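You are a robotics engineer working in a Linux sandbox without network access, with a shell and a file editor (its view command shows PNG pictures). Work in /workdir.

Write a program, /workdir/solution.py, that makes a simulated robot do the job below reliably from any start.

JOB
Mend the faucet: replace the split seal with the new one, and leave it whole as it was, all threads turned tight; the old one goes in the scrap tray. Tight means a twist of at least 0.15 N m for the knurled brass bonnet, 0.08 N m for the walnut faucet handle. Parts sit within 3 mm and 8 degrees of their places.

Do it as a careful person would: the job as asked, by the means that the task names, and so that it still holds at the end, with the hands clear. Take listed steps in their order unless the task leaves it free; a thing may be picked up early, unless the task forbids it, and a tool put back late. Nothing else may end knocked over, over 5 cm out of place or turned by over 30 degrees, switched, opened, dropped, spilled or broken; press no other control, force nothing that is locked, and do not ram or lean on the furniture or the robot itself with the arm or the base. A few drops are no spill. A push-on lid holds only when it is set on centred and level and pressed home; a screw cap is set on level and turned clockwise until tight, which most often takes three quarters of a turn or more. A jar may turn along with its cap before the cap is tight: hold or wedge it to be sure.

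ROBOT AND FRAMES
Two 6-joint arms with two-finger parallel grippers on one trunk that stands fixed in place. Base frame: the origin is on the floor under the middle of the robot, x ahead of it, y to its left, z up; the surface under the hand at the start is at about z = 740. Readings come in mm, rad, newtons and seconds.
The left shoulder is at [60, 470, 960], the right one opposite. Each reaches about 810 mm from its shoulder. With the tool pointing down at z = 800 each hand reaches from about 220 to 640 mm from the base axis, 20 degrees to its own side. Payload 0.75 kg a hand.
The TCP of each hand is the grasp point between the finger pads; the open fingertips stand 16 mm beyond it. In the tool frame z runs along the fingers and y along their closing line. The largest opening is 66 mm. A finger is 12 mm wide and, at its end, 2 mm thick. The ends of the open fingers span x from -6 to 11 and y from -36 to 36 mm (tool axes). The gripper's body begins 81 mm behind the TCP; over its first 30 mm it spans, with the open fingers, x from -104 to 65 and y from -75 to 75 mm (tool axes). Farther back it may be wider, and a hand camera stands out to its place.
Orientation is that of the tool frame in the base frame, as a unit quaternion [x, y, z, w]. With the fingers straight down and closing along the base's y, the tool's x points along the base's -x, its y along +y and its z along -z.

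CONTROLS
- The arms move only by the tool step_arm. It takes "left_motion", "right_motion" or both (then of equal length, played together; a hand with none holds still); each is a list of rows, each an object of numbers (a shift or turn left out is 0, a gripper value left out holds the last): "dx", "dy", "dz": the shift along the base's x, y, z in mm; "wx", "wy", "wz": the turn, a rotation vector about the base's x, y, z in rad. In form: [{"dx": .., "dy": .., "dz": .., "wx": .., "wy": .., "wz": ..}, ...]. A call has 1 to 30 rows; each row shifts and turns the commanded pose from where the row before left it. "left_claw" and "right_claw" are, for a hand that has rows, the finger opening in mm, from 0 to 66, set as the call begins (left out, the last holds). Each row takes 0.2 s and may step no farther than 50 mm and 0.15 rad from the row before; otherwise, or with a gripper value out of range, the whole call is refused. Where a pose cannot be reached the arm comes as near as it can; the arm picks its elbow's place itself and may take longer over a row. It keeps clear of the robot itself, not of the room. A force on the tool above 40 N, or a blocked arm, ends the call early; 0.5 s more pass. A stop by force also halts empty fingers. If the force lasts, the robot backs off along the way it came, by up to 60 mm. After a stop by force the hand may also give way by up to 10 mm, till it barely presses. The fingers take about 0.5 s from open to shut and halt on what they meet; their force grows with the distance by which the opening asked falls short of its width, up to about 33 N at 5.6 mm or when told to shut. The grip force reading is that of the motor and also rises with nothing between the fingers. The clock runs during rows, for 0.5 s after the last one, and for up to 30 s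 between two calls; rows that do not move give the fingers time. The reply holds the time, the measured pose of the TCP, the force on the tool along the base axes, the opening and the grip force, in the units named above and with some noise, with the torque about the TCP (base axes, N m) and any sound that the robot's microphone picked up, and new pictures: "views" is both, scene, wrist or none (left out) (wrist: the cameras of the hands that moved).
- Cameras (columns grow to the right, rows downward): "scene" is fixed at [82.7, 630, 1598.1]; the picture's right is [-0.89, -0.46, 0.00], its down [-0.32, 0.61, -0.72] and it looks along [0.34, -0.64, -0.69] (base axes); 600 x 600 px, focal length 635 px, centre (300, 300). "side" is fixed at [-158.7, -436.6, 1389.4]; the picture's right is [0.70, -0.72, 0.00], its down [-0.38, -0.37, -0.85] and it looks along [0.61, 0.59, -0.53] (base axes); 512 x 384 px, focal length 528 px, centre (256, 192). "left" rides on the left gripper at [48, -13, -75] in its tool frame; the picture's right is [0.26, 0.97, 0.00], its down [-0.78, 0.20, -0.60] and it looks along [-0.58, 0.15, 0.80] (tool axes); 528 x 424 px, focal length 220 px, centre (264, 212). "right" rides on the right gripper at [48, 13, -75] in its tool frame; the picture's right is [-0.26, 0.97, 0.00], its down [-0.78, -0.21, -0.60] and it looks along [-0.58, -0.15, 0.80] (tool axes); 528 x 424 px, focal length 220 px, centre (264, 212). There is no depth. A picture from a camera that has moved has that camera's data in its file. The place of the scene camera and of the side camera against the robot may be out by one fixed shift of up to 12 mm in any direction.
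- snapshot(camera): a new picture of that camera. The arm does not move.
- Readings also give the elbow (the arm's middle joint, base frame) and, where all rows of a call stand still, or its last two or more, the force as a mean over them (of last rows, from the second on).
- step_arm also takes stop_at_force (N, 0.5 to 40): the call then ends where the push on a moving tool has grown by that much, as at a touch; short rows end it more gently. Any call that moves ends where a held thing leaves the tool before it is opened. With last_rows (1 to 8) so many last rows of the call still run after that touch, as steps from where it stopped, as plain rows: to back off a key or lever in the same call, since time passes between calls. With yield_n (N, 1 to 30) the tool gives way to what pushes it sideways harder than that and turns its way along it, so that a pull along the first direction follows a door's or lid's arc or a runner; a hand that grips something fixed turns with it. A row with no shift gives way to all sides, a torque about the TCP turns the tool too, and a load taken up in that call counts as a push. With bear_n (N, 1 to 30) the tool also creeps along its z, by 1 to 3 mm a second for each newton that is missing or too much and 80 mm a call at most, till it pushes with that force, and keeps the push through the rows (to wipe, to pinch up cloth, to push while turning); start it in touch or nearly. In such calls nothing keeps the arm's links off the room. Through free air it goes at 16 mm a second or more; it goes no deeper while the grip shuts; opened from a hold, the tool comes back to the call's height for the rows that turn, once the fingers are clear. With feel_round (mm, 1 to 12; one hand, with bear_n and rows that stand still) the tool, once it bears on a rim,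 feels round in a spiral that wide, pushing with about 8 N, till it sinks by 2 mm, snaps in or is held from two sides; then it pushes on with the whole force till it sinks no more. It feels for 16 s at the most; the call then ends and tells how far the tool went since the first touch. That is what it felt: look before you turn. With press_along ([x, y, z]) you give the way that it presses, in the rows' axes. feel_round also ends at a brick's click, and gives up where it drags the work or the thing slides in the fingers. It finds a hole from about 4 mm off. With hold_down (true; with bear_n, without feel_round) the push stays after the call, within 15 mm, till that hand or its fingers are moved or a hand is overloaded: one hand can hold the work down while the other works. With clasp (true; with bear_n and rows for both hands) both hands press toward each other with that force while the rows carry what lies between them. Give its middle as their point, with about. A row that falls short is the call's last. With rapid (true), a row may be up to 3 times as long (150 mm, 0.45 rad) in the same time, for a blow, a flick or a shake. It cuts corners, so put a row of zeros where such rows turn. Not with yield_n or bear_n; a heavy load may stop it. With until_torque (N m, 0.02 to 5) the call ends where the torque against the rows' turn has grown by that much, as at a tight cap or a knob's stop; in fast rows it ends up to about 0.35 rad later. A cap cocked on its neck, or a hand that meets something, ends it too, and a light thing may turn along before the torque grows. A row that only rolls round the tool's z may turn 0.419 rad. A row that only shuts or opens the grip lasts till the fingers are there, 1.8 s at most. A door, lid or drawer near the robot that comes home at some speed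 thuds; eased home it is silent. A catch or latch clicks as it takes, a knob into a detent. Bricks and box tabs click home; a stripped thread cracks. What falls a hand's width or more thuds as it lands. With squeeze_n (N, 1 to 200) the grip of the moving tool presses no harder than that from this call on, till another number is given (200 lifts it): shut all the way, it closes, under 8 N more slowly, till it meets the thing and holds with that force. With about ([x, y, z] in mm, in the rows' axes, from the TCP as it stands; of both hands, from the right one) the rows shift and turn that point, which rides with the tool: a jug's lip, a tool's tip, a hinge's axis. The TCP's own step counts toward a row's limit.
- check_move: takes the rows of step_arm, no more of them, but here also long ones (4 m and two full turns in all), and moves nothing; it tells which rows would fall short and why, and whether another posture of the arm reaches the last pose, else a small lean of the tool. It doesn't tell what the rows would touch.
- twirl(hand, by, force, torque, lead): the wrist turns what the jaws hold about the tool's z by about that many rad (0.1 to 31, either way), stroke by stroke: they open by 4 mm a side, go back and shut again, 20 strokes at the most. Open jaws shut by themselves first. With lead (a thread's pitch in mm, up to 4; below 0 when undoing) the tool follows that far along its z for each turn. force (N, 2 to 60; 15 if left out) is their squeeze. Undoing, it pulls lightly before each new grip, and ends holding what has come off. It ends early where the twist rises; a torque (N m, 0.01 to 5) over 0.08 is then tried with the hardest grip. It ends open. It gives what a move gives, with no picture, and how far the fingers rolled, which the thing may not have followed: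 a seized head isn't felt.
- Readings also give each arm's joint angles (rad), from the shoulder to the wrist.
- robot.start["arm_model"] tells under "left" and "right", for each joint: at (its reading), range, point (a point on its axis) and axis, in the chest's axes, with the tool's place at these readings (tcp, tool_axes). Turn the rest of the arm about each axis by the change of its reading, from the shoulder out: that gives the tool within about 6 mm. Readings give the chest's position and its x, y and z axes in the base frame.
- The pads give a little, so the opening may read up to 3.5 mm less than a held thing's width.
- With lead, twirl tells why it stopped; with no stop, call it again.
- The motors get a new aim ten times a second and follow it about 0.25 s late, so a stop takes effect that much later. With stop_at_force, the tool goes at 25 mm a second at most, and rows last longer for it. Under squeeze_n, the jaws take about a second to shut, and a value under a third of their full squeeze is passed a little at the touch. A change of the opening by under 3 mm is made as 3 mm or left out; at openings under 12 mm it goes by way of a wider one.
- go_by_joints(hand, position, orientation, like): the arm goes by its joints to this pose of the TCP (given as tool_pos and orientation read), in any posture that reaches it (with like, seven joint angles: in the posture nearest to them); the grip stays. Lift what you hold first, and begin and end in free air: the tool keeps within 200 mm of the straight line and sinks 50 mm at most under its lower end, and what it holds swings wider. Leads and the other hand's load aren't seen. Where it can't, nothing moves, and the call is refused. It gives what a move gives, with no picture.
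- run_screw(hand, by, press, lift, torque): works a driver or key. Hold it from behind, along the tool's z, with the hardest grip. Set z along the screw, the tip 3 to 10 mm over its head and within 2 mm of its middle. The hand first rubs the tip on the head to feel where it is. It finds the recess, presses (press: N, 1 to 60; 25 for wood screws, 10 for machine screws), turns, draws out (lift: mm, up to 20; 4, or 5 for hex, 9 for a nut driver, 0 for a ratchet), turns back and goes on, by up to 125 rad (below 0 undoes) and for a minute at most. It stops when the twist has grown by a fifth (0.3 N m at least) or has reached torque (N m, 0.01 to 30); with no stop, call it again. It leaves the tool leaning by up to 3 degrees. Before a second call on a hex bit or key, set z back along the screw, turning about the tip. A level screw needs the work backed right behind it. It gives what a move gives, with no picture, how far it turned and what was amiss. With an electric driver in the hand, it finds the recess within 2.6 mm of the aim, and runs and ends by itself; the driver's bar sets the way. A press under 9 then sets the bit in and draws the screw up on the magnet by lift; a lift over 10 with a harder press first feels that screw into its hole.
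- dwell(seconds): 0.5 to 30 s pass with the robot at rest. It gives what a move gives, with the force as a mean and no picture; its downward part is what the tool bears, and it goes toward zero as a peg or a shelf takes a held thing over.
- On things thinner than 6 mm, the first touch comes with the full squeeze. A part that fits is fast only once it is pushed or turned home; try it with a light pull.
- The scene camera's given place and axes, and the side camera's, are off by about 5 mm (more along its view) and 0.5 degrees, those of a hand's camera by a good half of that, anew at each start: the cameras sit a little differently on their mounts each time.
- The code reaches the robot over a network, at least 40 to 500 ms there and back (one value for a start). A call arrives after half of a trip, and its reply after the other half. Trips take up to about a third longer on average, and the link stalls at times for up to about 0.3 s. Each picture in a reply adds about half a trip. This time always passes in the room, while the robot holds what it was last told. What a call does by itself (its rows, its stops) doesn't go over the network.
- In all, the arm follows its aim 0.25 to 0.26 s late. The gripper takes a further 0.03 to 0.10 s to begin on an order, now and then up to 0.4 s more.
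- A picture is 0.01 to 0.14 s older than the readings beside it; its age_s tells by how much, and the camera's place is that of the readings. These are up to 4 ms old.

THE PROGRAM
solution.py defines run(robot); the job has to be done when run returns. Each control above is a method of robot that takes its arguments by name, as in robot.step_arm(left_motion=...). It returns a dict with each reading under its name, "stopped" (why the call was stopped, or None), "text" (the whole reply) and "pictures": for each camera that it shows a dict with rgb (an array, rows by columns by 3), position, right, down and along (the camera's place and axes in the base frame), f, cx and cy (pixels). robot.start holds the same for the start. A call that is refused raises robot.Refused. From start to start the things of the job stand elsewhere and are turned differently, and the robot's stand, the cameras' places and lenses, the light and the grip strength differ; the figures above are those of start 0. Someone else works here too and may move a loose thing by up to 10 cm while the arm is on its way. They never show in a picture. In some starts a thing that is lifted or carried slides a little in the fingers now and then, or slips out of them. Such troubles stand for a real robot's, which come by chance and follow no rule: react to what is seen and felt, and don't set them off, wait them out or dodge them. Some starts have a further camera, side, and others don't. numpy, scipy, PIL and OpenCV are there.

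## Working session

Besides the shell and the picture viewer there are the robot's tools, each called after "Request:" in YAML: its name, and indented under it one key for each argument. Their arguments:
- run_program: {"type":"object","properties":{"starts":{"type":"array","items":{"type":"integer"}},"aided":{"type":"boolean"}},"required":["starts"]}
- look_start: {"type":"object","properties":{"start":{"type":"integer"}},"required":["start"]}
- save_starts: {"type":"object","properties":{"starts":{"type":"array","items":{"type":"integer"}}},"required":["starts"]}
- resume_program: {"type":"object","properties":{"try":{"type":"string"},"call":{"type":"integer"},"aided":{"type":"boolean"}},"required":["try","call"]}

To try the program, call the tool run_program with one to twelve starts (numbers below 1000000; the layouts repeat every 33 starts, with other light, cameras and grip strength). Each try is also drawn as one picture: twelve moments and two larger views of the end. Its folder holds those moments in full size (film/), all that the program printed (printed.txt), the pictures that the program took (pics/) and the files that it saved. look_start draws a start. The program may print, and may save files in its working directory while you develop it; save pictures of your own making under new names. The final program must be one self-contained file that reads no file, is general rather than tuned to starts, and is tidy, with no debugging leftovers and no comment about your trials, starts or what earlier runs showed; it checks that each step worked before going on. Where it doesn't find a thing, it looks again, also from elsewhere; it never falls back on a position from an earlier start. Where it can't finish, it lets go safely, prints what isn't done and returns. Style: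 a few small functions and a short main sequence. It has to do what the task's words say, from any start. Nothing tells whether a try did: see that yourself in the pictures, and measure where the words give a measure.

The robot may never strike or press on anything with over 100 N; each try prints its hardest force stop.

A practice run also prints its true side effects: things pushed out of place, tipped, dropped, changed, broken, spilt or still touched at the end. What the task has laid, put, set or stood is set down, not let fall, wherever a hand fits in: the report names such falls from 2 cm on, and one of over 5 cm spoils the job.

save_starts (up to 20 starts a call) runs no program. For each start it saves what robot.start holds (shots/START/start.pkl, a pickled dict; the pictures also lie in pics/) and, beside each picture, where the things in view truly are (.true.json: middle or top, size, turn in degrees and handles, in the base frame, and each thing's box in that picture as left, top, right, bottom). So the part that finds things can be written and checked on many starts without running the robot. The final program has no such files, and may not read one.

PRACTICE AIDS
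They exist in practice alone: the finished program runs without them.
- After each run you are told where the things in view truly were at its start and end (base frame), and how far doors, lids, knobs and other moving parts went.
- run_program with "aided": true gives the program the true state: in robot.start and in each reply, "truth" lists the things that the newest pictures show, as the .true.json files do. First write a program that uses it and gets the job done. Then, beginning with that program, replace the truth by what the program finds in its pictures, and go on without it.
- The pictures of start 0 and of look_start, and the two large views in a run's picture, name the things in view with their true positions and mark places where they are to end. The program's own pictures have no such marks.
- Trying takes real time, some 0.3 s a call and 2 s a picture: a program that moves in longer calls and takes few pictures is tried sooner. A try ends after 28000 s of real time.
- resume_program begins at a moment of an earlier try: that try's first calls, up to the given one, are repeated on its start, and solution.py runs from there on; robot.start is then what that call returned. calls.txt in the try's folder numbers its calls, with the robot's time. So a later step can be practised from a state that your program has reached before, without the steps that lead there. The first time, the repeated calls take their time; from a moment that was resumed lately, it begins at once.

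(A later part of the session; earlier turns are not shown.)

```bash
cd /workdir && ls -la . src dev runs && cat build.sh
```

```text
.:
total 84
drwxr-xr-x  9 agent agent  4096 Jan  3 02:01 .
drwxr-xr-x 22 root  root   4096 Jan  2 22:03 ..
-rwxr-xr-x  1 agent agent   296 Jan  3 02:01 build.sh
drwxr-xr-x  2 agent agent  4096 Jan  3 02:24 dev
drwxr-xr-x  2 agent agent  4096 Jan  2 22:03 pics
drwxr-xr-x 21 agent agent  4096 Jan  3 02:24 runs
drwxr-xr-x 35 agent agent  4096 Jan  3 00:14 shots
-rw-r--r--  1 agent agent 38774 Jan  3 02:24 solution.py
drwxr-xr-x  2 agent agent  4096 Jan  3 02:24 src
drwxr-xr-x  3 agent agent  4096 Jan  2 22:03 start0
drwxr-xr-x  2 agent agent  4096 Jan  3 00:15 v

dev:
total 56720
drwxr-xr-x 2 agent agent     4096 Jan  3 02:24 .
drwxr-xr-x 9 agent agent     4096 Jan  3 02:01 ..
-rw-r--r-- 1 agent agent      625 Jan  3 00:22 an1.py
-rw-r--r-- 1 agent agent      509 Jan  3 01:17 an2.py
-rw-r--r-- 1 agent agent     1926 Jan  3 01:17 an3.py
-rw-r--r-- 1 agent agent  2350973 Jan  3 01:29 an4.pkl
-rw-r--r-- 1 agent agent      922 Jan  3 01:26 an4.py
-rw-r--r-- 1 agent agent     1751 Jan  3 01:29 an5.py
-rw-r--r-- 1 agent agent      815 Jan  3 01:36 an6.py
-rw-r--r-- 1 agent agent      607 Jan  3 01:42 an7.py
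-rw-r--r-- 1 agent agent     1148 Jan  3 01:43 an8.py
-rw-r--r-- 1 agent agent      589 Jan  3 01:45 an9.py
-rw-r--r-- 1 agent agent     2194 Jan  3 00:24 base.py
-rw-r--r-- 1 agent agent     1533 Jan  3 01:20 base2.py
-rw-r--r-- 1 agent agent 55589060 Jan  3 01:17 calib.pkl
-rw-r--r-- 1 agent agent     6346 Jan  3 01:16 calib.py
-rw-r--r-- 1 agent agent     1424 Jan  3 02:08 core.py
-rw-r--r-- 1 agent agent     1556 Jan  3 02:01 debug.py
-rw-r--r-- 1 agent agent     1289 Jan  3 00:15 e1.py
-rw-r--r-- 1 agent agent      987 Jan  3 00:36 e2.py
-rw-r--r-- 1 agent agent     1538 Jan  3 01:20 e3.py
-rw-r--r-- 1 agent agent     1990 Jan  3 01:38 e4.py
-rw-r--r-- 1 agent agent     1365 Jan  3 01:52 e5.py
-rw-r--r-- 1 agent agent      833 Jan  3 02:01 e6.py
-rw-r--r-- 1 agent agent     7324 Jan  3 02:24 e7.py
-rw-r--r-- 1 agent agent     2327 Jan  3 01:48 fing.py
-rw-r--r-- 1 agent agent     3751 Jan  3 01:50 gfit.pkl
-rw-r--r-- 1 agent agent     5073 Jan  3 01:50 gfit.py
-rw-r--r-- 1 agent agent     1116 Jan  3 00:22 kin.py
-rw-r--r-- 1 agent agent      448 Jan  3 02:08 m1.py
-rw-r--r-- 1 agent agent      496 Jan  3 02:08 m2.py
-rw-r--r-- 1 agent agent     1066 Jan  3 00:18 mont.py
-rw-r--r-- 1 agent agent      969 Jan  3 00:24 ortho.py

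runs:
total 84
drwxr-xr-x 21 agent agent 4096 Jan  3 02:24 .
drwxr-xr-x  9 agent agent 4096 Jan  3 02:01 ..
drwxr-xr-x  4 agent agent 4096 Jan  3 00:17 003_start0
drwxr-xr-x  4 agent agent 4096 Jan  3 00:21 004_start0
drwxr-xr-x  4 agent agent 4096 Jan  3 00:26 005_start0
drwxr-xr-x  4 agent agent 4096 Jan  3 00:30 006_start0
drwxr-xr-x  4 agent agent 4096 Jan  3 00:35 007_start0
drwxr-xr-x  4 agent agent 4096 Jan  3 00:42 008_start0
drwxr-xr-x  4 agent agent 4096 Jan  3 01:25 009_start1
drwxr-xr-x  4 agent agent 4096 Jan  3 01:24 009_start13
drwxr-xr-x  4 agent agent 4096 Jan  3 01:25 009_start21
drwxr-xr-x  4 agent agent 4096 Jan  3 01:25 009_start24
drwxr-xr-x  4 agent agent 4096 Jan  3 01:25 009_start25
drwxr-xr-x  4 agent agent 4096 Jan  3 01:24 009_start3
drwxr-xr-x  4 agent agent 4096 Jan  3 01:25 009_start30
drwxr-xr-x  4 agent agent 4096 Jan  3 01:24 009_start6
drwxr-xr-x  4 agent agent 4096 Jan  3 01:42 010_start24
drwxr-xr-x  4 agent agent 4096 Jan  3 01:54 011_start24
drwxr-xr-x  4 agent agent 4096 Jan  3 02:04 012_start24
drwxr-xr-x  4 agent agent 4096 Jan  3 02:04 012_start3
drwxr-xr-x  4 agent agent 4096 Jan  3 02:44 013_start3

src:
total 44
drwxr-xr-x 2 agent agent 4096 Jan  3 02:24 .
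drwxr-xr-x 9 agent agent 4096 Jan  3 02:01 ..
-rw-r--r-- 1 agent agent 3397 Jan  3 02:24 10_geometry.py
-rw-r--r-- 1 agent agent 1204 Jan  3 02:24 15_parts.py
-rw-r--r-- 1 agent agent 3622 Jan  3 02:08 20_edges.py
-rw-r--r-- 1 agent agent 7398 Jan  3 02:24 30_arm.py
-rw-r--r-- 1 agent agent 8134 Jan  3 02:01 40_faucet.py
-rw-r--r-- 1 agent agent 6139 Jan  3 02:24 50_table.py
#!/bin/bash
# ./build.sh [extra.py] : dev build ; ./build.sh final : clean build
cd /workdir
if [ "$1" = final ]; then cat src/*.py | grep -v '#D$' > solution.py; else cat src/*.py $1 dev/debug.py > solution.py; fi
python3 -c "import ast;ast.parse(open('solution.py').read())"; wc -l solution.py
```

```bash
cd /workdir && cat src/00* src/10_geometry.py src/15_parts.py src/20_edges.py src/30_arm.py 2>/dev/null
```

```text
"""Mend the faucet: take off handle, bonnet and friction ring, change the seal, build it up again.

Lengths are in mm and angles in rad. Places are given in the faucet's frame: the origin lies on the
table under the stem, x points from the spout to the upright, z is up. A pose of a hand is
(x, y, z, yaw, tilt): yaw counts from the direction away from the shoulder, and tilt swings the
fingertips forward about their closing line, which so stays level.
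"""
import copy

import cv2
import numpy as np
from scipy import ndimage
from scipy.optimize import least_squares
from scipy.spatial import cKDTree
from scipy.spatial.transform import Rotation

norm = np.linalg.norm
DOWN = np.diag([-1.0, 1.0, -1.0])
TIP = 16.0  # the fingertips stand this far beyond the TCP


class Trouble(Exception):
    """A step did not work."""


# ---------------------------------------------------------------- geometry

def turn(vector):
    return cv2.Rodrigues(np.array(vector, float))[0]


def frame(rotation, origin):
    T = np.eye(4)
    T[:3, :3], T[:3, 3] = rotation, origin
    return T


def shifted(six):
    return frame(turn(six[3:6]), six[:3])


def inverse(T):
    return frame(T[:3, :3].T, -T[:3, :3].T @ T[:3, 3])


def carry(T, points):
    return np.asarray(points, float) @ T[:3, :3].T + T[:3, 3]


def difference(A, B):
    """Shift and rotation vector that lead from frame A to frame B."""
    return np.r_[B[:3, 3] - A[:3, 3], Rotation.from_matrix(B[:3, :3] @ A[:3, :3].T).as_rotvec()]


def squared_up(axes):
    u, _, v = np.linalg.svd(np.transpose(axes))
    return u @ v


def unit(vectors):
    return vectors / (norm(vectors, axis=-1, keepdims=True) + 1e-9)


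def circle(count):
    angles = (np.arange(count) + 0.5) * 2 * np.pi / count
    return np.stack([np.cos(angles), np.sin(angles), 0 * angles], 1)


def grid(*axes):
    return np.stack(np.meshgrid(*axes, indexing="ij"), -1).astype(float)


class Chain:
    """Kinematics of one arm, as its readings tell them."""

    def __init__(self, start, hand):
        model = start["arm_model"][hand]
        used = [i for i, axis in enumerate(model["axis"]) if norm(axis) > 0.5]
        chest = np.array(start["chest position"], float)
        self.at = np.array(model["at"])[used]
        self.limits = np.array(model["range"])[used]
        self.points = np.array(model["point"])[used] + chest
        self.axes = unit(np.array(model["axis"])[used])
        self.home = frame(squared_up(model["tool_axes"]), model["tcp"] + chest)

    def forward(self, q, jacobian=False):
        R, t, axes, points = np.eye(3), np.zeros(3), [], []
        for axis, point, angle in zip(self.axes, self.points, q - self.at):
            axes.append(R @ axis)
            points.append(R @ point + t)
            R = R @ turn(axis * angle)
            t = points[-1] - R @ point
        T = frame(R, t) @ self.home
        if jacobian:
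            return T, np.c_[np.cross(axes, T[:3, 3] - points), axes].T
        return T

    def solve(self, T, q):
        """The joint angles near q that give the frame T; None where it is out of reach."""
        for _ in range(25):
            here, J = self.forward(q, True)
            step = np.linalg.lstsq(J, difference(here, T), rcond=None)[0]
            q = q + step * min(1.0, 0.4 / (np.abs(step).max() + 1e-12))
            if np.abs(step).max() < 1e-4:
                return q
        return None


# ---------------------------------------------------------------- the parts

class Part:
    """A round part: its size, its height on the faucet, and where and how hard the fingers take it."""

    def __init__(self, name, radius, height, seat, pinch, level, force=200, torque=0.0):
        self.name, self.radius, self.height, self.seat = name, radius, height, seat
        self.pinch, self.level, self.force, self.torque = np.array(pinch, float), level, force, torque
        self.opening = 2 * radius + 18

    def point(self, tilt):
        """The middle of the part's foot in the tool's frame, when it is taken with this tilt."""
        return self.pinch + (self.level + 4 * abs(np.sin(tilt))) * np.array([np.sin(tilt), 0, np.cos(tilt)])

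    def fills(self, width):
        return 2 * self.radius - 7 < width < 2 * self.radius + 3


HANDLE = Part("handle", 15.5, 84, 126, (0.5, 0, 4), 70, torque=0.08)
BONNET = Part("bonnet", 16, 31, 90, (0.5, 0, 4), 19, torque=0.15)
RING = Part("friction ring", 10, 8, 109, (3.5, 0, 13), 4.7, 15)
OLD_SEAL = Part("split seal", 10, 9, 100, (3.5, 0, 13), 5, 15)
NEW_SEAL = Part("new seal", 10, 9, 100, (3.5, 0, 13), 5, 15)
SCRAP = "scrap tray"
STEM_TOP = 143.0


# ---------------------------------------------------------------- pictures and edges

class View:
    """A picture of a hand's camera, with the joint angles at which it was taken."""

    def __init__(self, picture, q, width):
        self.rgb = picture["rgb"].astype(np.float32)
        self.lens = picture["f"]
        self.centre = np.array([picture["cx"], picture["cy"]]) - 0.5
        self.q, self.width = q, width
        self.pose, self.focal = np.eye(4), self.lens
        self.marks = self.tones = None

    def project(self, points, pose=None, focal=None):
        pose = self.pose if pose is None else pose
        seen = (points - pose[:3, 3]) @ pose[:3, :3]
        return self.centre + (focal or self.focal) * seen[..., :2] / np.maximum(seen[..., 2:], 1.0)


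def sample(image, pixels, outside=np.nan):
    flat = pixels.reshape(-1, pixels.shape[-2], 2).astype(np.float32)
    values = cv2.remap(image, flat[..., 0], flat[..., 1], cv2.INTER_LINEAR, borderValue=[outside] * 4)
    return values.reshape(pixels.shape[:-1] + image.shape[2:])


def line(a, b, bright, count):
    """Edge samples from a to b: rows of (point, direction, way to the bright side)."""
    a, b = np.array(a, float), np.array(b, float)
    share = 0.05 + 0.9 * (np.arange(count)[:, None] + 0.5) / count
    return np.stack(np.broadcast_arrays(a + share * (b - a), unit(b - a), np.array(bright, float)), 1)


def rim(centre, radius, count, outward=1):
    """Edge samples round a level circle."""
    c = circle(count)
    return np.stack([centre + radius * c, c[:, [1, 0, 2]] * [-1, 1, 0], outward * c], 1)


def find_edges(view, image, edges, reach, pose=None):
    """Search across each edge for the step in brightness. Gives its pixel, normal and height."""
    at = view.project(edges[:, 0], pose)
    along = unit(view.project(edges[:, 0] + 0.1 * edges[:, 1], pose) - at)
    normal = along[:, ::-1] * [1, -1]
    normal *= np.sign(((view.project(edges[:, 0] + 0.1 * edges[:, 2], pose) - at) * normal).sum(1))[:, None]
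    steps = np.arange(-reach - 1.5, reach + 1.6, 0.25)
    across = at[:, None] + normal[:, None] * steps[:, None]
    profile = np.mean([sample(image, across + side * along[:, None]) for side in (-0.8, 0, 0.8)], 0)
    rise, steps = profile[:, 6:] - profile[:, :-6], steps[3:-3]
    rise[~np.isfinite(rise).all(1)] = 0
    best = (rise * np.exp(-0.5 * (steps / reach / 1.3) ** 2)).argmax(1)
    height = rise[np.arange(len(best)), best]
    weight = np.clip(rise - 0.5 * height[:, None], 0, None) * (np.abs(steps - steps[best, None]) < 1.6)
    offset = (weight * steps).sum(1) / (weight.sum(1) + 1e-6)
    return at + normal * offset[:, None], normal, height


def mark(view, image, edges, reach, least, pose=None):
    """The edges that show in the picture, as (model points, pixels, normals)."""
    pixels, normals, heights = find_edges(view, image, edges, reach, pose)
    shown = heights > least
    return edges[shown, 0], pixels[shown], normals[shown]


def misfit(view, marks, pose=None, focal=None):
    points, pixels, normals = marks
    return ((view.project(points, pose, focal) - pixels) * normals).sum(1)


def robust_fit(residuals, spread, start=None, scale=0.3):
    """Least squares that shrugs off stray edges, with each unknown held near 0 by its spread."""
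    spread = np.array(spread, float)

    def terms(x):
        r = residuals(x * spread)
        return np.r_[np.sign(r) * scale * np.sqrt(np.log1p((r / scale) ** 2)), x]
    first = np.zeros(len(spread)) if start is None else start / spread
    return least_squares(terms, first, max_nfev=30, xtol=1e-4, ftol=1e-5).x * spread


# ---------------------------------------------------------------- an arm

# Errors of the readings: base shift and turn, offsets of joints 2 to 6, camera shift and turn, edge bias.
ERROR_SPREAD = np.r_[40, 40, 20, 0.006, 0.006, 0.05, 0.012, 0.012, 0.06, 0.04, 0.07, 4, 4, 5, [0.005] * 3, 0.15]
# How far the command has to lead each joint to move it backward or forward, against weight and friction.
USUAL_LEAD = np.array([[-2, -28, -12, -3, -4, -5], [2, -3, -1, 3, 3, 5]]) * 1e-3
OPEN = 66.0


class Arm:
    """One arm with its camera. It moves to true poses, allowing for reading errors and joint friction."""

    def __init__(self, robot, hand):
        self.robot, self.hand = robot, hand
        self.chain = Chain(robot.start, hand)
        self.q = self.chain.at
        self.base = frame(np.eye(3), [0, 0, -740.0])
        self.errors = np.zeros(len(ERROR_SPREAD))
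        self.lead = USUAL_LEAD.copy()
        self.read(robot.start)
        self.mount = inverse(self.chain.forward(self.q)) @ self.stated(robot.start["pictures"][hand])
        self.aim, self.pose, self.lost = None, None, True
        self.plate_views, self.finger_view = [], None

    @staticmethod
    def stated(picture):
        return frame(squared_up([picture["right"], picture["down"], picture["along"]]), picture["position"])

    def read(self, reply):
        self.reply = reply
        self.width = reply[self.hand + "_width"]
        turned = Rotation.from_quat(reply[self.hand + "_orientation"]).as_matrix()
        guess = np.delete(reply[self.hand + "_joint angles"], 2)
        q = self.chain.solve(frame(turned, reply[self.hand + "_tool_pos"]), guess)
        self.q = guess if q is None else q

    def tool(self, q=None, errors=None):
        """Where the tool truly is at the readings q."""
        q, e = self.q if q is None else q, self.errors if errors is None else errors
        return shifted(e[:6]) @ self.base @ self.chain.forward(q + np.r_[0, e[6:11]])

    def camera_mount(self, errors=None):
        e = self.errors if errors is None else errors
        return frame(self.mount[:3, :3] @ turn(e[14:17]), self.mount[:3, 3] + e[11:14])

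    def shoulder(self):
        return carry(shifted(self.errors[:6]) @ self.base, self.chain.points[1])

    def bearing(self, place):
        way = place[:2] - self.shoulder()[:2]
        return np.arctan2(way[1], way[0])

    def frame_of(self, pose, point=(0, 0, 0)):
        """The tool's frame that puts the given point of the tool at the pose."""
        R = turn([0, 0, self.bearing(pose) + pose[3]]) @ turn([0, -pose[4], 0]) @ DOWN
        return frame(R, pose[:3] - R @ point)

    def joints(self, pose, point=(0, 0, 0), near=None):
        """The readings that go with a pose; None where the arm would be stretched or at a stop."""
        offsets = np.r_[0, self.errors[6:11]]
        T = inverse(shifted(self.errors[:6]) @ self.base) @ self.frame_of(pose, point)
        if near is None:
            way = T[:2, 3] - self.chain.points[0, :2]
            near = np.array([abs(np.arctan2(way[1], way[0])), 0.3, 1.5, 0, 1.2, self.side() * pose[3]])
        q = self.chain.solve(T, near + offsets)
        if q is None:
            return None
        q, (low, high) = q - offsets, self.chain.limits.T
        return q if q[2] > 0.5 and q[4] > 0.2 and (q > low + 0.08).all() and (q < high - 0.08).all() else None

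    def side(self):
        return 1 if self.hand == "left" else -1

    def jump(self, pose):
        """Go by the joints through free air. After this the command is known exactly."""
        self.pose, self.lost = np.array(pose, float), False
        self.aim = self.joints(self.pose)
        T = self.chain.forward(self.aim)
        self.read(self.robot.go_by_joints(
            hand=self.hand, position=T[:3, 3].tolist(), like=np.insert(self.aim, 2, 0).tolist(),
            orientation=Rotation.from_matrix(T[:3, :3]).as_quat().tolist()))

    def at(self, point=(0, 0, 0)):
        return carry(self.tool(), point)

    def play(self, aims, claw=None, **options):
        """Command a series of joint angles."""
        frames = [self.chain.forward(aim) for aim in [self.aim] + list(aims)]
        rows = []
        for a, b in zip(frames, frames[1:]):
            step = difference(a, b)
            count = int(max(norm(step[:3]) / 48, norm(step[3:]) / 0.145)) + 1
            rows += [dict(zip(("dx", "dy", "dz", "wx", "wy", "wz"), (step / count).tolist()))] * count
        if claw is not None:
            options[self.hand + "_claw"] = float(claw)
        self.aim = aims[-1]
        for first in range(0, len(rows), 30):
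            self.read(self.robot.step_arm(**{self.hand + "_motion": rows[first:first + 30]}, **options))
            if self.reply["stopped"]:
                note('STOP', self.reply['stopped']) #D
                self.aim = self.q + self.lead.mean(0) * [0, 1, 1, 0, 0, 0]
                self.lost = True
                if "until_torque" not in options:
                    raise Trouble("the %s arm met something" % self.hand)
                return

    def move(self, pose, point=(0, 0, 0), free=True, step=25.0, **options):
        """Take a point of the tool straight to a pose. Gives by how much it fell short."""
        pose, point = np.array(pose, float), np.array(point, float)
        start = self.pose.copy()
        start[:3] = self.at(point)
        change = pose - start
        count = int(max(norm(change[:3]) / step, norm(change[3:]) / 0.13)) + 1
        q, lead, way, aims = self.q, self.aim - self.q, np.zeros(6), []
        for i in range(count):
            ahead = self.joints(start + change * (i + 1) / count, point, q)
            if ahead is None:
                raise Trouble("the %s arm does not reach that far" % self.hand)
            moving = np.abs(ahead - q) > 0.001
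            way = np.where(moving, np.sign(ahead - q), way)
            lead = np.where(way == 0, lead, np.where(way > 0, self.lead[1], self.lead[0]))
            aims.append(ahead + lead)
            q = ahead
        self.pose = np.r_[self.frame_of(pose, point)[:3, 3], pose[3:]]
        self.play(aims + aims[-1:], **options)
        if free:
            self.lead += 0.45 * (q - self.q) * [way < 0, way > 0]
            self.lead = np.clip(self.lead, USUAL_LEAD - 0.02, USUAL_LEAD + 0.02)
        miss = pose[:3] - self.at(point)
        note('move', self.hand[0], pose, 'miss', miss, 'dq', (q - self.q) * 1e3, 'F', self.reply[self.hand + '_ft_force'], 'Tz', self.reply[self.hand + '_wrist_torque'][2], 'w', self.width) #D
        return miss

    def settle(self, pose, point=(0, 0, 0), within=1.0, tries=6, **options):
        for _ in range(tries):
            miss = self.move(pose, point, **options)
            if norm(miss) < within:
                break
        return miss

    def claw(self, opening, force=200):
        self.play([self.aim] * (3 if opening else 6), opening, squeeze_n=force)
        note('claw', opening, force, 'w', self.width, self.reply[self.hand + '_grasp_force']) #D
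        return self.width

    def look(self):
        picture = self.robot.snapshot(camera=self.hand)["pictures"][self.hand]
        q = self.chain.solve(self.stated(picture) @ inverse(self.mount), self.q)
        view = View(picture, self.q if q is None else q, self.width)
        view.pose = self.tool(view.q) @ self.camera_mount()
        keep(self, view) #D
        return view
```

```bash
cd /workdir && cat src/40_faucet.py src/50_table.py
```

```text
# ---------------------------------------------------------------- finding the faucet, calibrating the arms

# Rods (from, to, radius) that cover the faucet: body, spout, bonnet, handle and the upright.
FAUCET_RODS = [((45, 0, 78), (-28, 0, 78), 17), ((-25, 0, 75), (-48, 0, 30), 9), ((0, 0, 80), (0, 0, 122), 18),
               ((0, 0, 120), (0, 0, 200), 17), ((54, -12, 0), (54, -12, 90), 14), ((54, 12, 0), (54, 12, 90), 14)]


def finger_edges(width):
    """The outline of both fingers near their tips, in the tool's frame."""
    edges = []
    for s in (-1, 1):
        y = s * (width / 2 + 0.07)
        edges += [line([7.0, y, TIP], [0.2, y, TIP], [0, -s / 2, 1], 8),
                  line([-2.02, y + s * 0.18, 14], [-9.54, y + s * 2.21, -8], [-1, -s, 0], 16),
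                  line([9.08, y + s * 3.13, 13], [13.38, y + s * 12.14, -8], [1, 0, 1], 16)]
    return np.concatenate(edges)


def plate_edges(eye):
    """The edges of the faucet's dark foot plate, its label and its bolts that show from this place."""
    edges = []

    def side(a, b, outward, count, top):
        z = 0 if np.dot(eye[:2] - a, outward) > 0 else top
        edges.append(line([*a, z], [*b, z], [*outward, 0], count))
    side((-50, -45), (-50, 45), (-1, 0), 30, 4.7)
    for s in (-1, 1):
        side((60, s * 24), (60, s * 45), (1, 0), 7, 4.7)
        side((-50, s * 45), (-16, s * 45), (0, s), 13, 4.7)
        side((16, s * 45), (60, s * 45), (0, s), 13, 4.7)
        side((-12, s * 67.1), (12, s * 67.1), (0, s), 8, 1.3)
        side((s * 12.2, 49), (s * 12.2, 67), (s, 0), 6, 1.3)
        side((s * 12.2, -49), (s * 12.2, -67), (s, 0), 6, 1.3)
        edges += [line([-47.5, s * 35.4, 6.6], [-30.6, s * 35.4, 6.6], [0, -s, 0], 6),
                  line([-39.05 + s * 8.43, -35.4, 6.6], [-39.05 + s * 8.43, 35.4, 6.6], [-s, 0, 0], 24),
                  rim([0, s * 56.95, 4.3], 4.4, 10, -1)]
    edges = np.concatenate(edges)
    rays = unit(edges[:, 0] - eye)
    hidden = [norm(np.cross(rays, ball - eye), axis=1) < radius
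              for a, b, radius in FAUCET_RODS for ball in np.linspace(a, b, 8)]
    return edges[~np.any(hidden, 0)]


def match_plate(view, low, high, angles):
    """Search a part of the table for the foot plate. Gives the score and the plate's frame."""
    places = grid(np.arange(low[0] - 80, high[0] + 81, 2), np.arange(low[1] - 80, high[1] + 81, 2), [5])[:, :, 0]
    image = sample(view.rgb, view.project(places), 130.0)
    around = grid(np.arange(-80, 81, 2), np.arange(-80, 81, 2), [0])[:, :, 0]
    best = (0.0, np.eye(4))
    for angle in angles:
        x, y, _ = np.moveaxis(around @ turn([0, 0, angle]), -1, 0)
        plate, margin = [(abs(x - 5) < 55 + m) & (abs(y) < 45 + m) | (abs(x) < 12 + m) & (abs(y) < 67 + m) for m in (0, 10)]
        pattern = np.where(plate[..., None], (75, 85, 90), (230, 180, 115)).astype(np.float32)
        pattern[(abs(x + 39) < 8) & (abs(y) < 35) | (np.hypot(x, abs(y) - 57) < 4.5)] = 255
        mask = margin & (x < 45) & ((abs(y) > 16) | (x < -52))
        score = cv2.matchTemplate(image, pattern, cv2.TM_CCOEFF_NORMED, mask=mask.astype(np.float32))
        score[~(np.abs(score) <= 1)] = 0
        i, j = np.unravel_index(score.argmax(), score.shape)
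        if score[i, j] > best[0]:
            best = (score[i, j], frame(turn([0, 0, angle]), places[i + 40, j + 40] * [1, 1, 0]))
    return best


def fit_plate(view, pose, reaches=(5, 3, 2, 2)):
    """Fit the camera's pose to the plate's edges and note them in the view. Gives the pose, or None."""
    red = view.rgb[..., 0].copy()
    for reach in reaches:
        marks = mark(view, red, plate_edges(pose[:3, 3]), reach, 35, pose)
        if len(marks[0]) < 80:
            return None
        step = robust_fit(lambda x: misfit(view, marks, shifted(x) @ pose), [10] * 3 + [0.1] * 3, scale=0.12 * reach)
        pose = shifted(step) @ pose
    agreed = np.abs(misfit(view, marks, pose)) < 0.5
    note('plate', agreed.sum(), len(agreed)) #D
    if agreed.sum() < 80 or agreed.mean() < 0.75:
        return None
    view.marks = tuple(m[agreed] for m in marks)
    return pose


def fit_fingers(arm, views):
    """The fingers stay put in the pictures, so the brightest of these shows their outline."""
    view = arm.finger_view = copy.copy(views[0])
    red = np.max([v.rgb[..., 0] for v in views], 0)
    errors = arm.errors.copy()

    def mount(shift):
        errors[11:14] = shift
        return arm.camera_mount(errors)
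    shift = np.zeros(3)
    for reach in (16, 10, 6, 4, 2, 2):
        view.marks = mark(view, red, finger_edges(view.width), reach, 35, mount(shift))
        shift = robust_fit(lambda x: misfit(view, view.marks, mount(x)), ERROR_SPREAD[11:14], shift, 0.15 * reach)
    agreed = np.abs(misfit(view, view.marks, mount(shift))) < 1
    note('fingers', shift, agreed.sum()) #D
    if agreed.sum() < 50:
        raise Trouble("the fingers do not show in the %s camera" % arm.hand)


def fit_errors(arm, scale=0.3):
    """Find the reading errors that explain all pictures of the plate and of the fingers."""
    def residuals(e):
        mount = arm.camera_mount(e)
        misfits = [misfit(v, v.marks, arm.tool(v.q, e) @ mount) for v in arm.plate_views]
        if arm.finger_view:
            misfits += [misfit(arm.finger_view, arm.finger_view.marks, mount)] * 2
        return np.concatenate(misfits) + e[17]
    for s in (10.0, scale):
        arm.errors = robust_fit(residuals, ERROR_SPREAD, arm.errors, s)
    note('errors', len(arm.plate_views), 'med', np.median(np.abs(residuals(arm.errors))), arm.errors[:3], arm.errors[3:11] * 57.3, arm.errors[11:14], arm.errors[14:17] * 57.3) #D


def learn_from(arm, view):
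    """Add a picture to the arm's calibration, if it shows the plate."""
    pose = fit_plate(view, view.pose) if len(arm.plate_views) > 3 else None
    if pose is None:
        plate = match_plate(view, (-40, -40), (40, 40), np.radians([-8, -4, 0, 4, 8]))[1]
        pose = fit_plate(view, inverse(plate) @ view.pose)
    if pose is not None:
        arm.plate_views.append(view)
        fit_errors(arm)
        view.pose = arm.tool(view.q) @ arm.camera_mount()
    return pose is not None


def find_faucet(left, right):
    """Look round with the left hand till the plate shows, and put both arms into the faucet's frame."""
    lookouts = [(280, 170, 320, 0.3, 0), (300, 60, 320, 0.8, 0.1), (300, 280, 320, 0.3, 0), (250, 120, 330, -0.4, 0)]
    for angles in (range(-12, 13, 4), range(0, 360, 6)):
        for pose in lookouts:
            left.move(pose)
            view = left.look()
            score, plate = match_plate(view, (230, -150), (620, 380), np.radians(angles))
            note('match', score, plate[:2, 3]) #D
            if score > 0.45 and fit_plate(view, inverse(plate) @ view.pose) is not None:
                for arm in (left, right):
                    arm.base = inverse(plate) @ arm.base
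                left.plate_views.append(view)
                fit_errors(left)
                return view
    raise Trouble("the faucet is nowhere to be seen")


def calibrate(arm):
    """Look at the plate from several poses. Gives the pictures."""
    out = unit(np.r_[-arm.shoulder()[:2], 0])
    across = np.array([-out[1], out[0], 0])
    least = max(0, norm(arm.shoulder()[:2]) - 600)
    views = []
    for back, aside, height, yaw, tilt in [(90, 0, 270, -0.9, 0), (70, -50, 270, 0.9, 0), (100, 60, 270, 1.8, 0),
                                           (90, 50, 260, 0, 0.3), (150, 50, 170, -0.3, 0), (150, -50, 170, 0.3, 0),
                                           (120, 0, 260, 0, -0.15)]:
        pose = np.r_[across * aside * arm.side() - out * (back + least), yaw * arm.side(), tilt] + [0, 0, height, 0, 0]
        if arm.joints(pose) is not None:
            arm.move(pose)
            views.append(arm.look())
            learn_from(arm, views[-1])
    if len(arm.plate_views) < 3:
        raise Trouble("the %s camera sees too little of the faucet" % arm.hand)
    fit_fingers(arm, views)
    fit_errors(arm)
    for view in views:
        view.pose = arm.tool(view.q) @ arm.camera_mount()
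    return views


# ---------------------------------------------------------------- the table

CELL = 4.0
CELLS = grid(np.arange(-330, 261, CELL), np.arange(-460, 441, CELL), [0])[:, :, 0]
# Boxes (low corner, high corner, widens with the opening) that cover a hand, in the tool's frame.
HAND_BOXES = [((-7, -4, -5), (12, 4, TIP), 1), ((-18, -18, -50), (27, 18, -5), 1), ((-18, -38, -81), (20, 38, -50), 1),
              ((-28, -75, -112), (24, 75, -81), 0), ((-42, -40, -230), (42, 40, -112), 0),
              ((-105, -25, -135), (-28, 25, -88), 0), ((20, -28, -92), (62, 28, -62), 0)]


def tones(view):
    """The picture as (lightness, red over green, green over blue), each measured against the table's wood."""
    if view.tones is None:
        logs = np.log(cv2.GaussianBlur(view.rgb, (0, 0), 0.7) + 12)
        image = logs @ np.float32([[1 / 3, 1, 0], [1 / 3, -1, 1], [1 / 3, 0, -1]])
        seen = sample(image, view.project(CELLS[40:90:2, 50:180:2])).reshape(-1, 3)
        seen = seen[(seen[:, 0] > 4.4) & (seen[:, 1] > 0.05) & (seen[:, 2] > 0.15)]
        view.tones = image - (np.median(seen, 0) if len(seen) > 20 else (5.1, 0.25, 0.4)).astype(np.float32)
    return view.tones


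def is_wood(t):
    return (np.abs(t[..., 0]) < 0.45) & (np.abs(t[..., 1]) < 0.1) & (np.abs(t[..., 2]) < 0.12)


def hand_points(width):
    points = []
    for low, high, widens in HAND_BOXES:
        spread = np.array([0, widens * width / 2, 0])
        sides = [np.linspace(a, b, int((b - a) / 13) + 2) for a, b in zip(low - spread, high + spread)]
        points.append(grid(*sides).reshape(-1, 3))
    return np.concatenate(points)


def rod_points(a, b, radius):
    way = unit(np.subtract(b, a))
    first = unit(np.cross(way, [0.1, 1, 0.1]))
    ring = circle(10) @ np.array([first, np.cross(way, first), way]) * radius
    return (np.linspace(a, b, int(norm(np.subtract(b, a)) / 7) + 2)[:, None] + ring).reshape(-1, 3)


class Table:
    """What is known of the table: bare wood, things that stand in the way, and where the parts are."""

    def __init__(self, views):
        self.views = list(views)
        self.bare = np.any([is_wood(sample(tones(v), v.project(CELLS))) for v in views], 0)
        self.bare = ndimage.binary_opening(self.bare, np.ones((3, 3)))
        x, y = CELLS[..., 0], CELLS[..., 1]
        self.plate = (abs(x - 5) < 62) & (abs(y) < 52) | (abs(x) < 19) & (abs(y) < 74)
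        self.bare &= ~self.plate
        self.places = {}
        self.mounted = [BONNET, HANDLE]
        self.tray = None

    def clear(self, place, radius=26):
        self.bare |= (norm(CELLS[..., :2] - place[:2], axis=-1) < radius) & ~self.plate

    def obstacles(self, but=None):
        """Points on all that a hand must not meet. What is not wood is taken as low, but the leaflet slopes up."""
        covered = ~self.bare & ~self.plate
        for place in self.places.values():
            covered &= norm(CELLS[..., :2] - place[:2], axis=-1) > 20
        covered = ndimage.binary_opening(covered, np.ones((2, 2)))
        tray = norm(CELLS[..., :2] - self.tray[:2], axis=-1) < 82 if self.tray is not None else covered & False
        leaflet = ndimage.binary_opening(covered & ~tray & (CELLS[..., 0] > 66), np.ones((10, 10)))
        heights = np.where(leaflet, np.minimum(np.cumsum(leaflet, 0) * CELL * 2.8, 270), np.where(tray, 27, 48))
        if but is SCRAP:
            covered &= ~tray
        points = [np.c_[CELLS[covered][:, :2], heights[covered]], CELLS[self.plate] + [0, 0, 6]]
        points += [rod_points(*rod) for rod in FAUCET_RODS[:2] + FAUCET_RODS[4:] + [((0, 0, 80), (0, 0, 143), 11)]]
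        standing = [(part, np.array([0, 0, part.seat])) for part in self.mounted] + list(self.places.items())
        points += [rod_points(at, at + [0, 0, part.height], part.radius) for part, at in standing if part is not but]
        return cKDTree(np.concatenate(points))


def room(arm, pose, point, width, obstacles):
    """How far the hand stays from everything at this pose, up to 25 mm."""
    points = carry(arm.frame_of(pose, point), hand_points(width))
    return min(obstacles.query(points, distance_upper_bound=25)[0].min(), 25)


def plan(arm, place, tilts, point_at, width, obstacles):
    """The easiest pose that brings the tool's point_at(tilt) to a place from above, and its cost."""
    best = (np.inf, None)
    for tilt in tilts:
        for yaw in sorted(np.linspace(-2.8, 2.8, 17), key=abs):
            cost = 25 * abs(tilt) + 2 * abs(yaw)
            if cost >= best[0]:
                break
            poses = [np.r_[place[:2], place[2] + rise, yaw, tilt] for rise in (0, 45)]
            gap = min(room(arm, pose, point_at(tilt), width, obstacles) for pose in poses)
            cost += 1.5 * (25 - gap)
            if gap > 6 and cost < best[0] and all(arm.joints(pose, point_at(tilt)) is not None for pose in poses):
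                best = (cost, poses[0])
    return best


def free_spot(table, part, users):
    """A bare spot near the faucet where each of the users (arm, tilts) can set the part down or take it."""
    gap = ndimage.distance_transform_edt(table.bare) * CELL
    cost = 0.25 * norm(CELLS[..., :2], axis=-1) + 1.5 * np.maximum(60 - gap, 0) + np.maximum(CELLS[..., 0], 0)
    cost[(gap < 24) | (norm(CELLS[..., :2], axis=-1) < 105)] = np.inf
    for other, place in table.places.items():
        if other is not part:
            away = norm(CELLS[..., :2] - place[:2], axis=-1)
            cost += np.maximum(95 - away, 0) + np.where(away < 42, np.inf, 0)
    for arm, _ in users:
        reach = norm(CELLS[..., :2] - arm.shoulder()[:2], axis=-1)
        cost += np.maximum(reach - (500 if len(users) == 1 else 570), 0) + np.maximum(340 - reach, 0)
    obstacles = table.obstacles(but=part)
    for _ in range(12):
        spot = CELLS.reshape(-1, 3)[cost.argmin()]
        if np.isfinite(cost.min()) and all(
                plan(arm, spot, tilts, part.point, part.opening, obstacles)[1] is not None for arm, tilts in users):
            return spot
        cost[norm(CELLS - spot, axis=-1) < 22] = np.inf
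    raise Trouble("there is no room on the table for the " + part.name)
```

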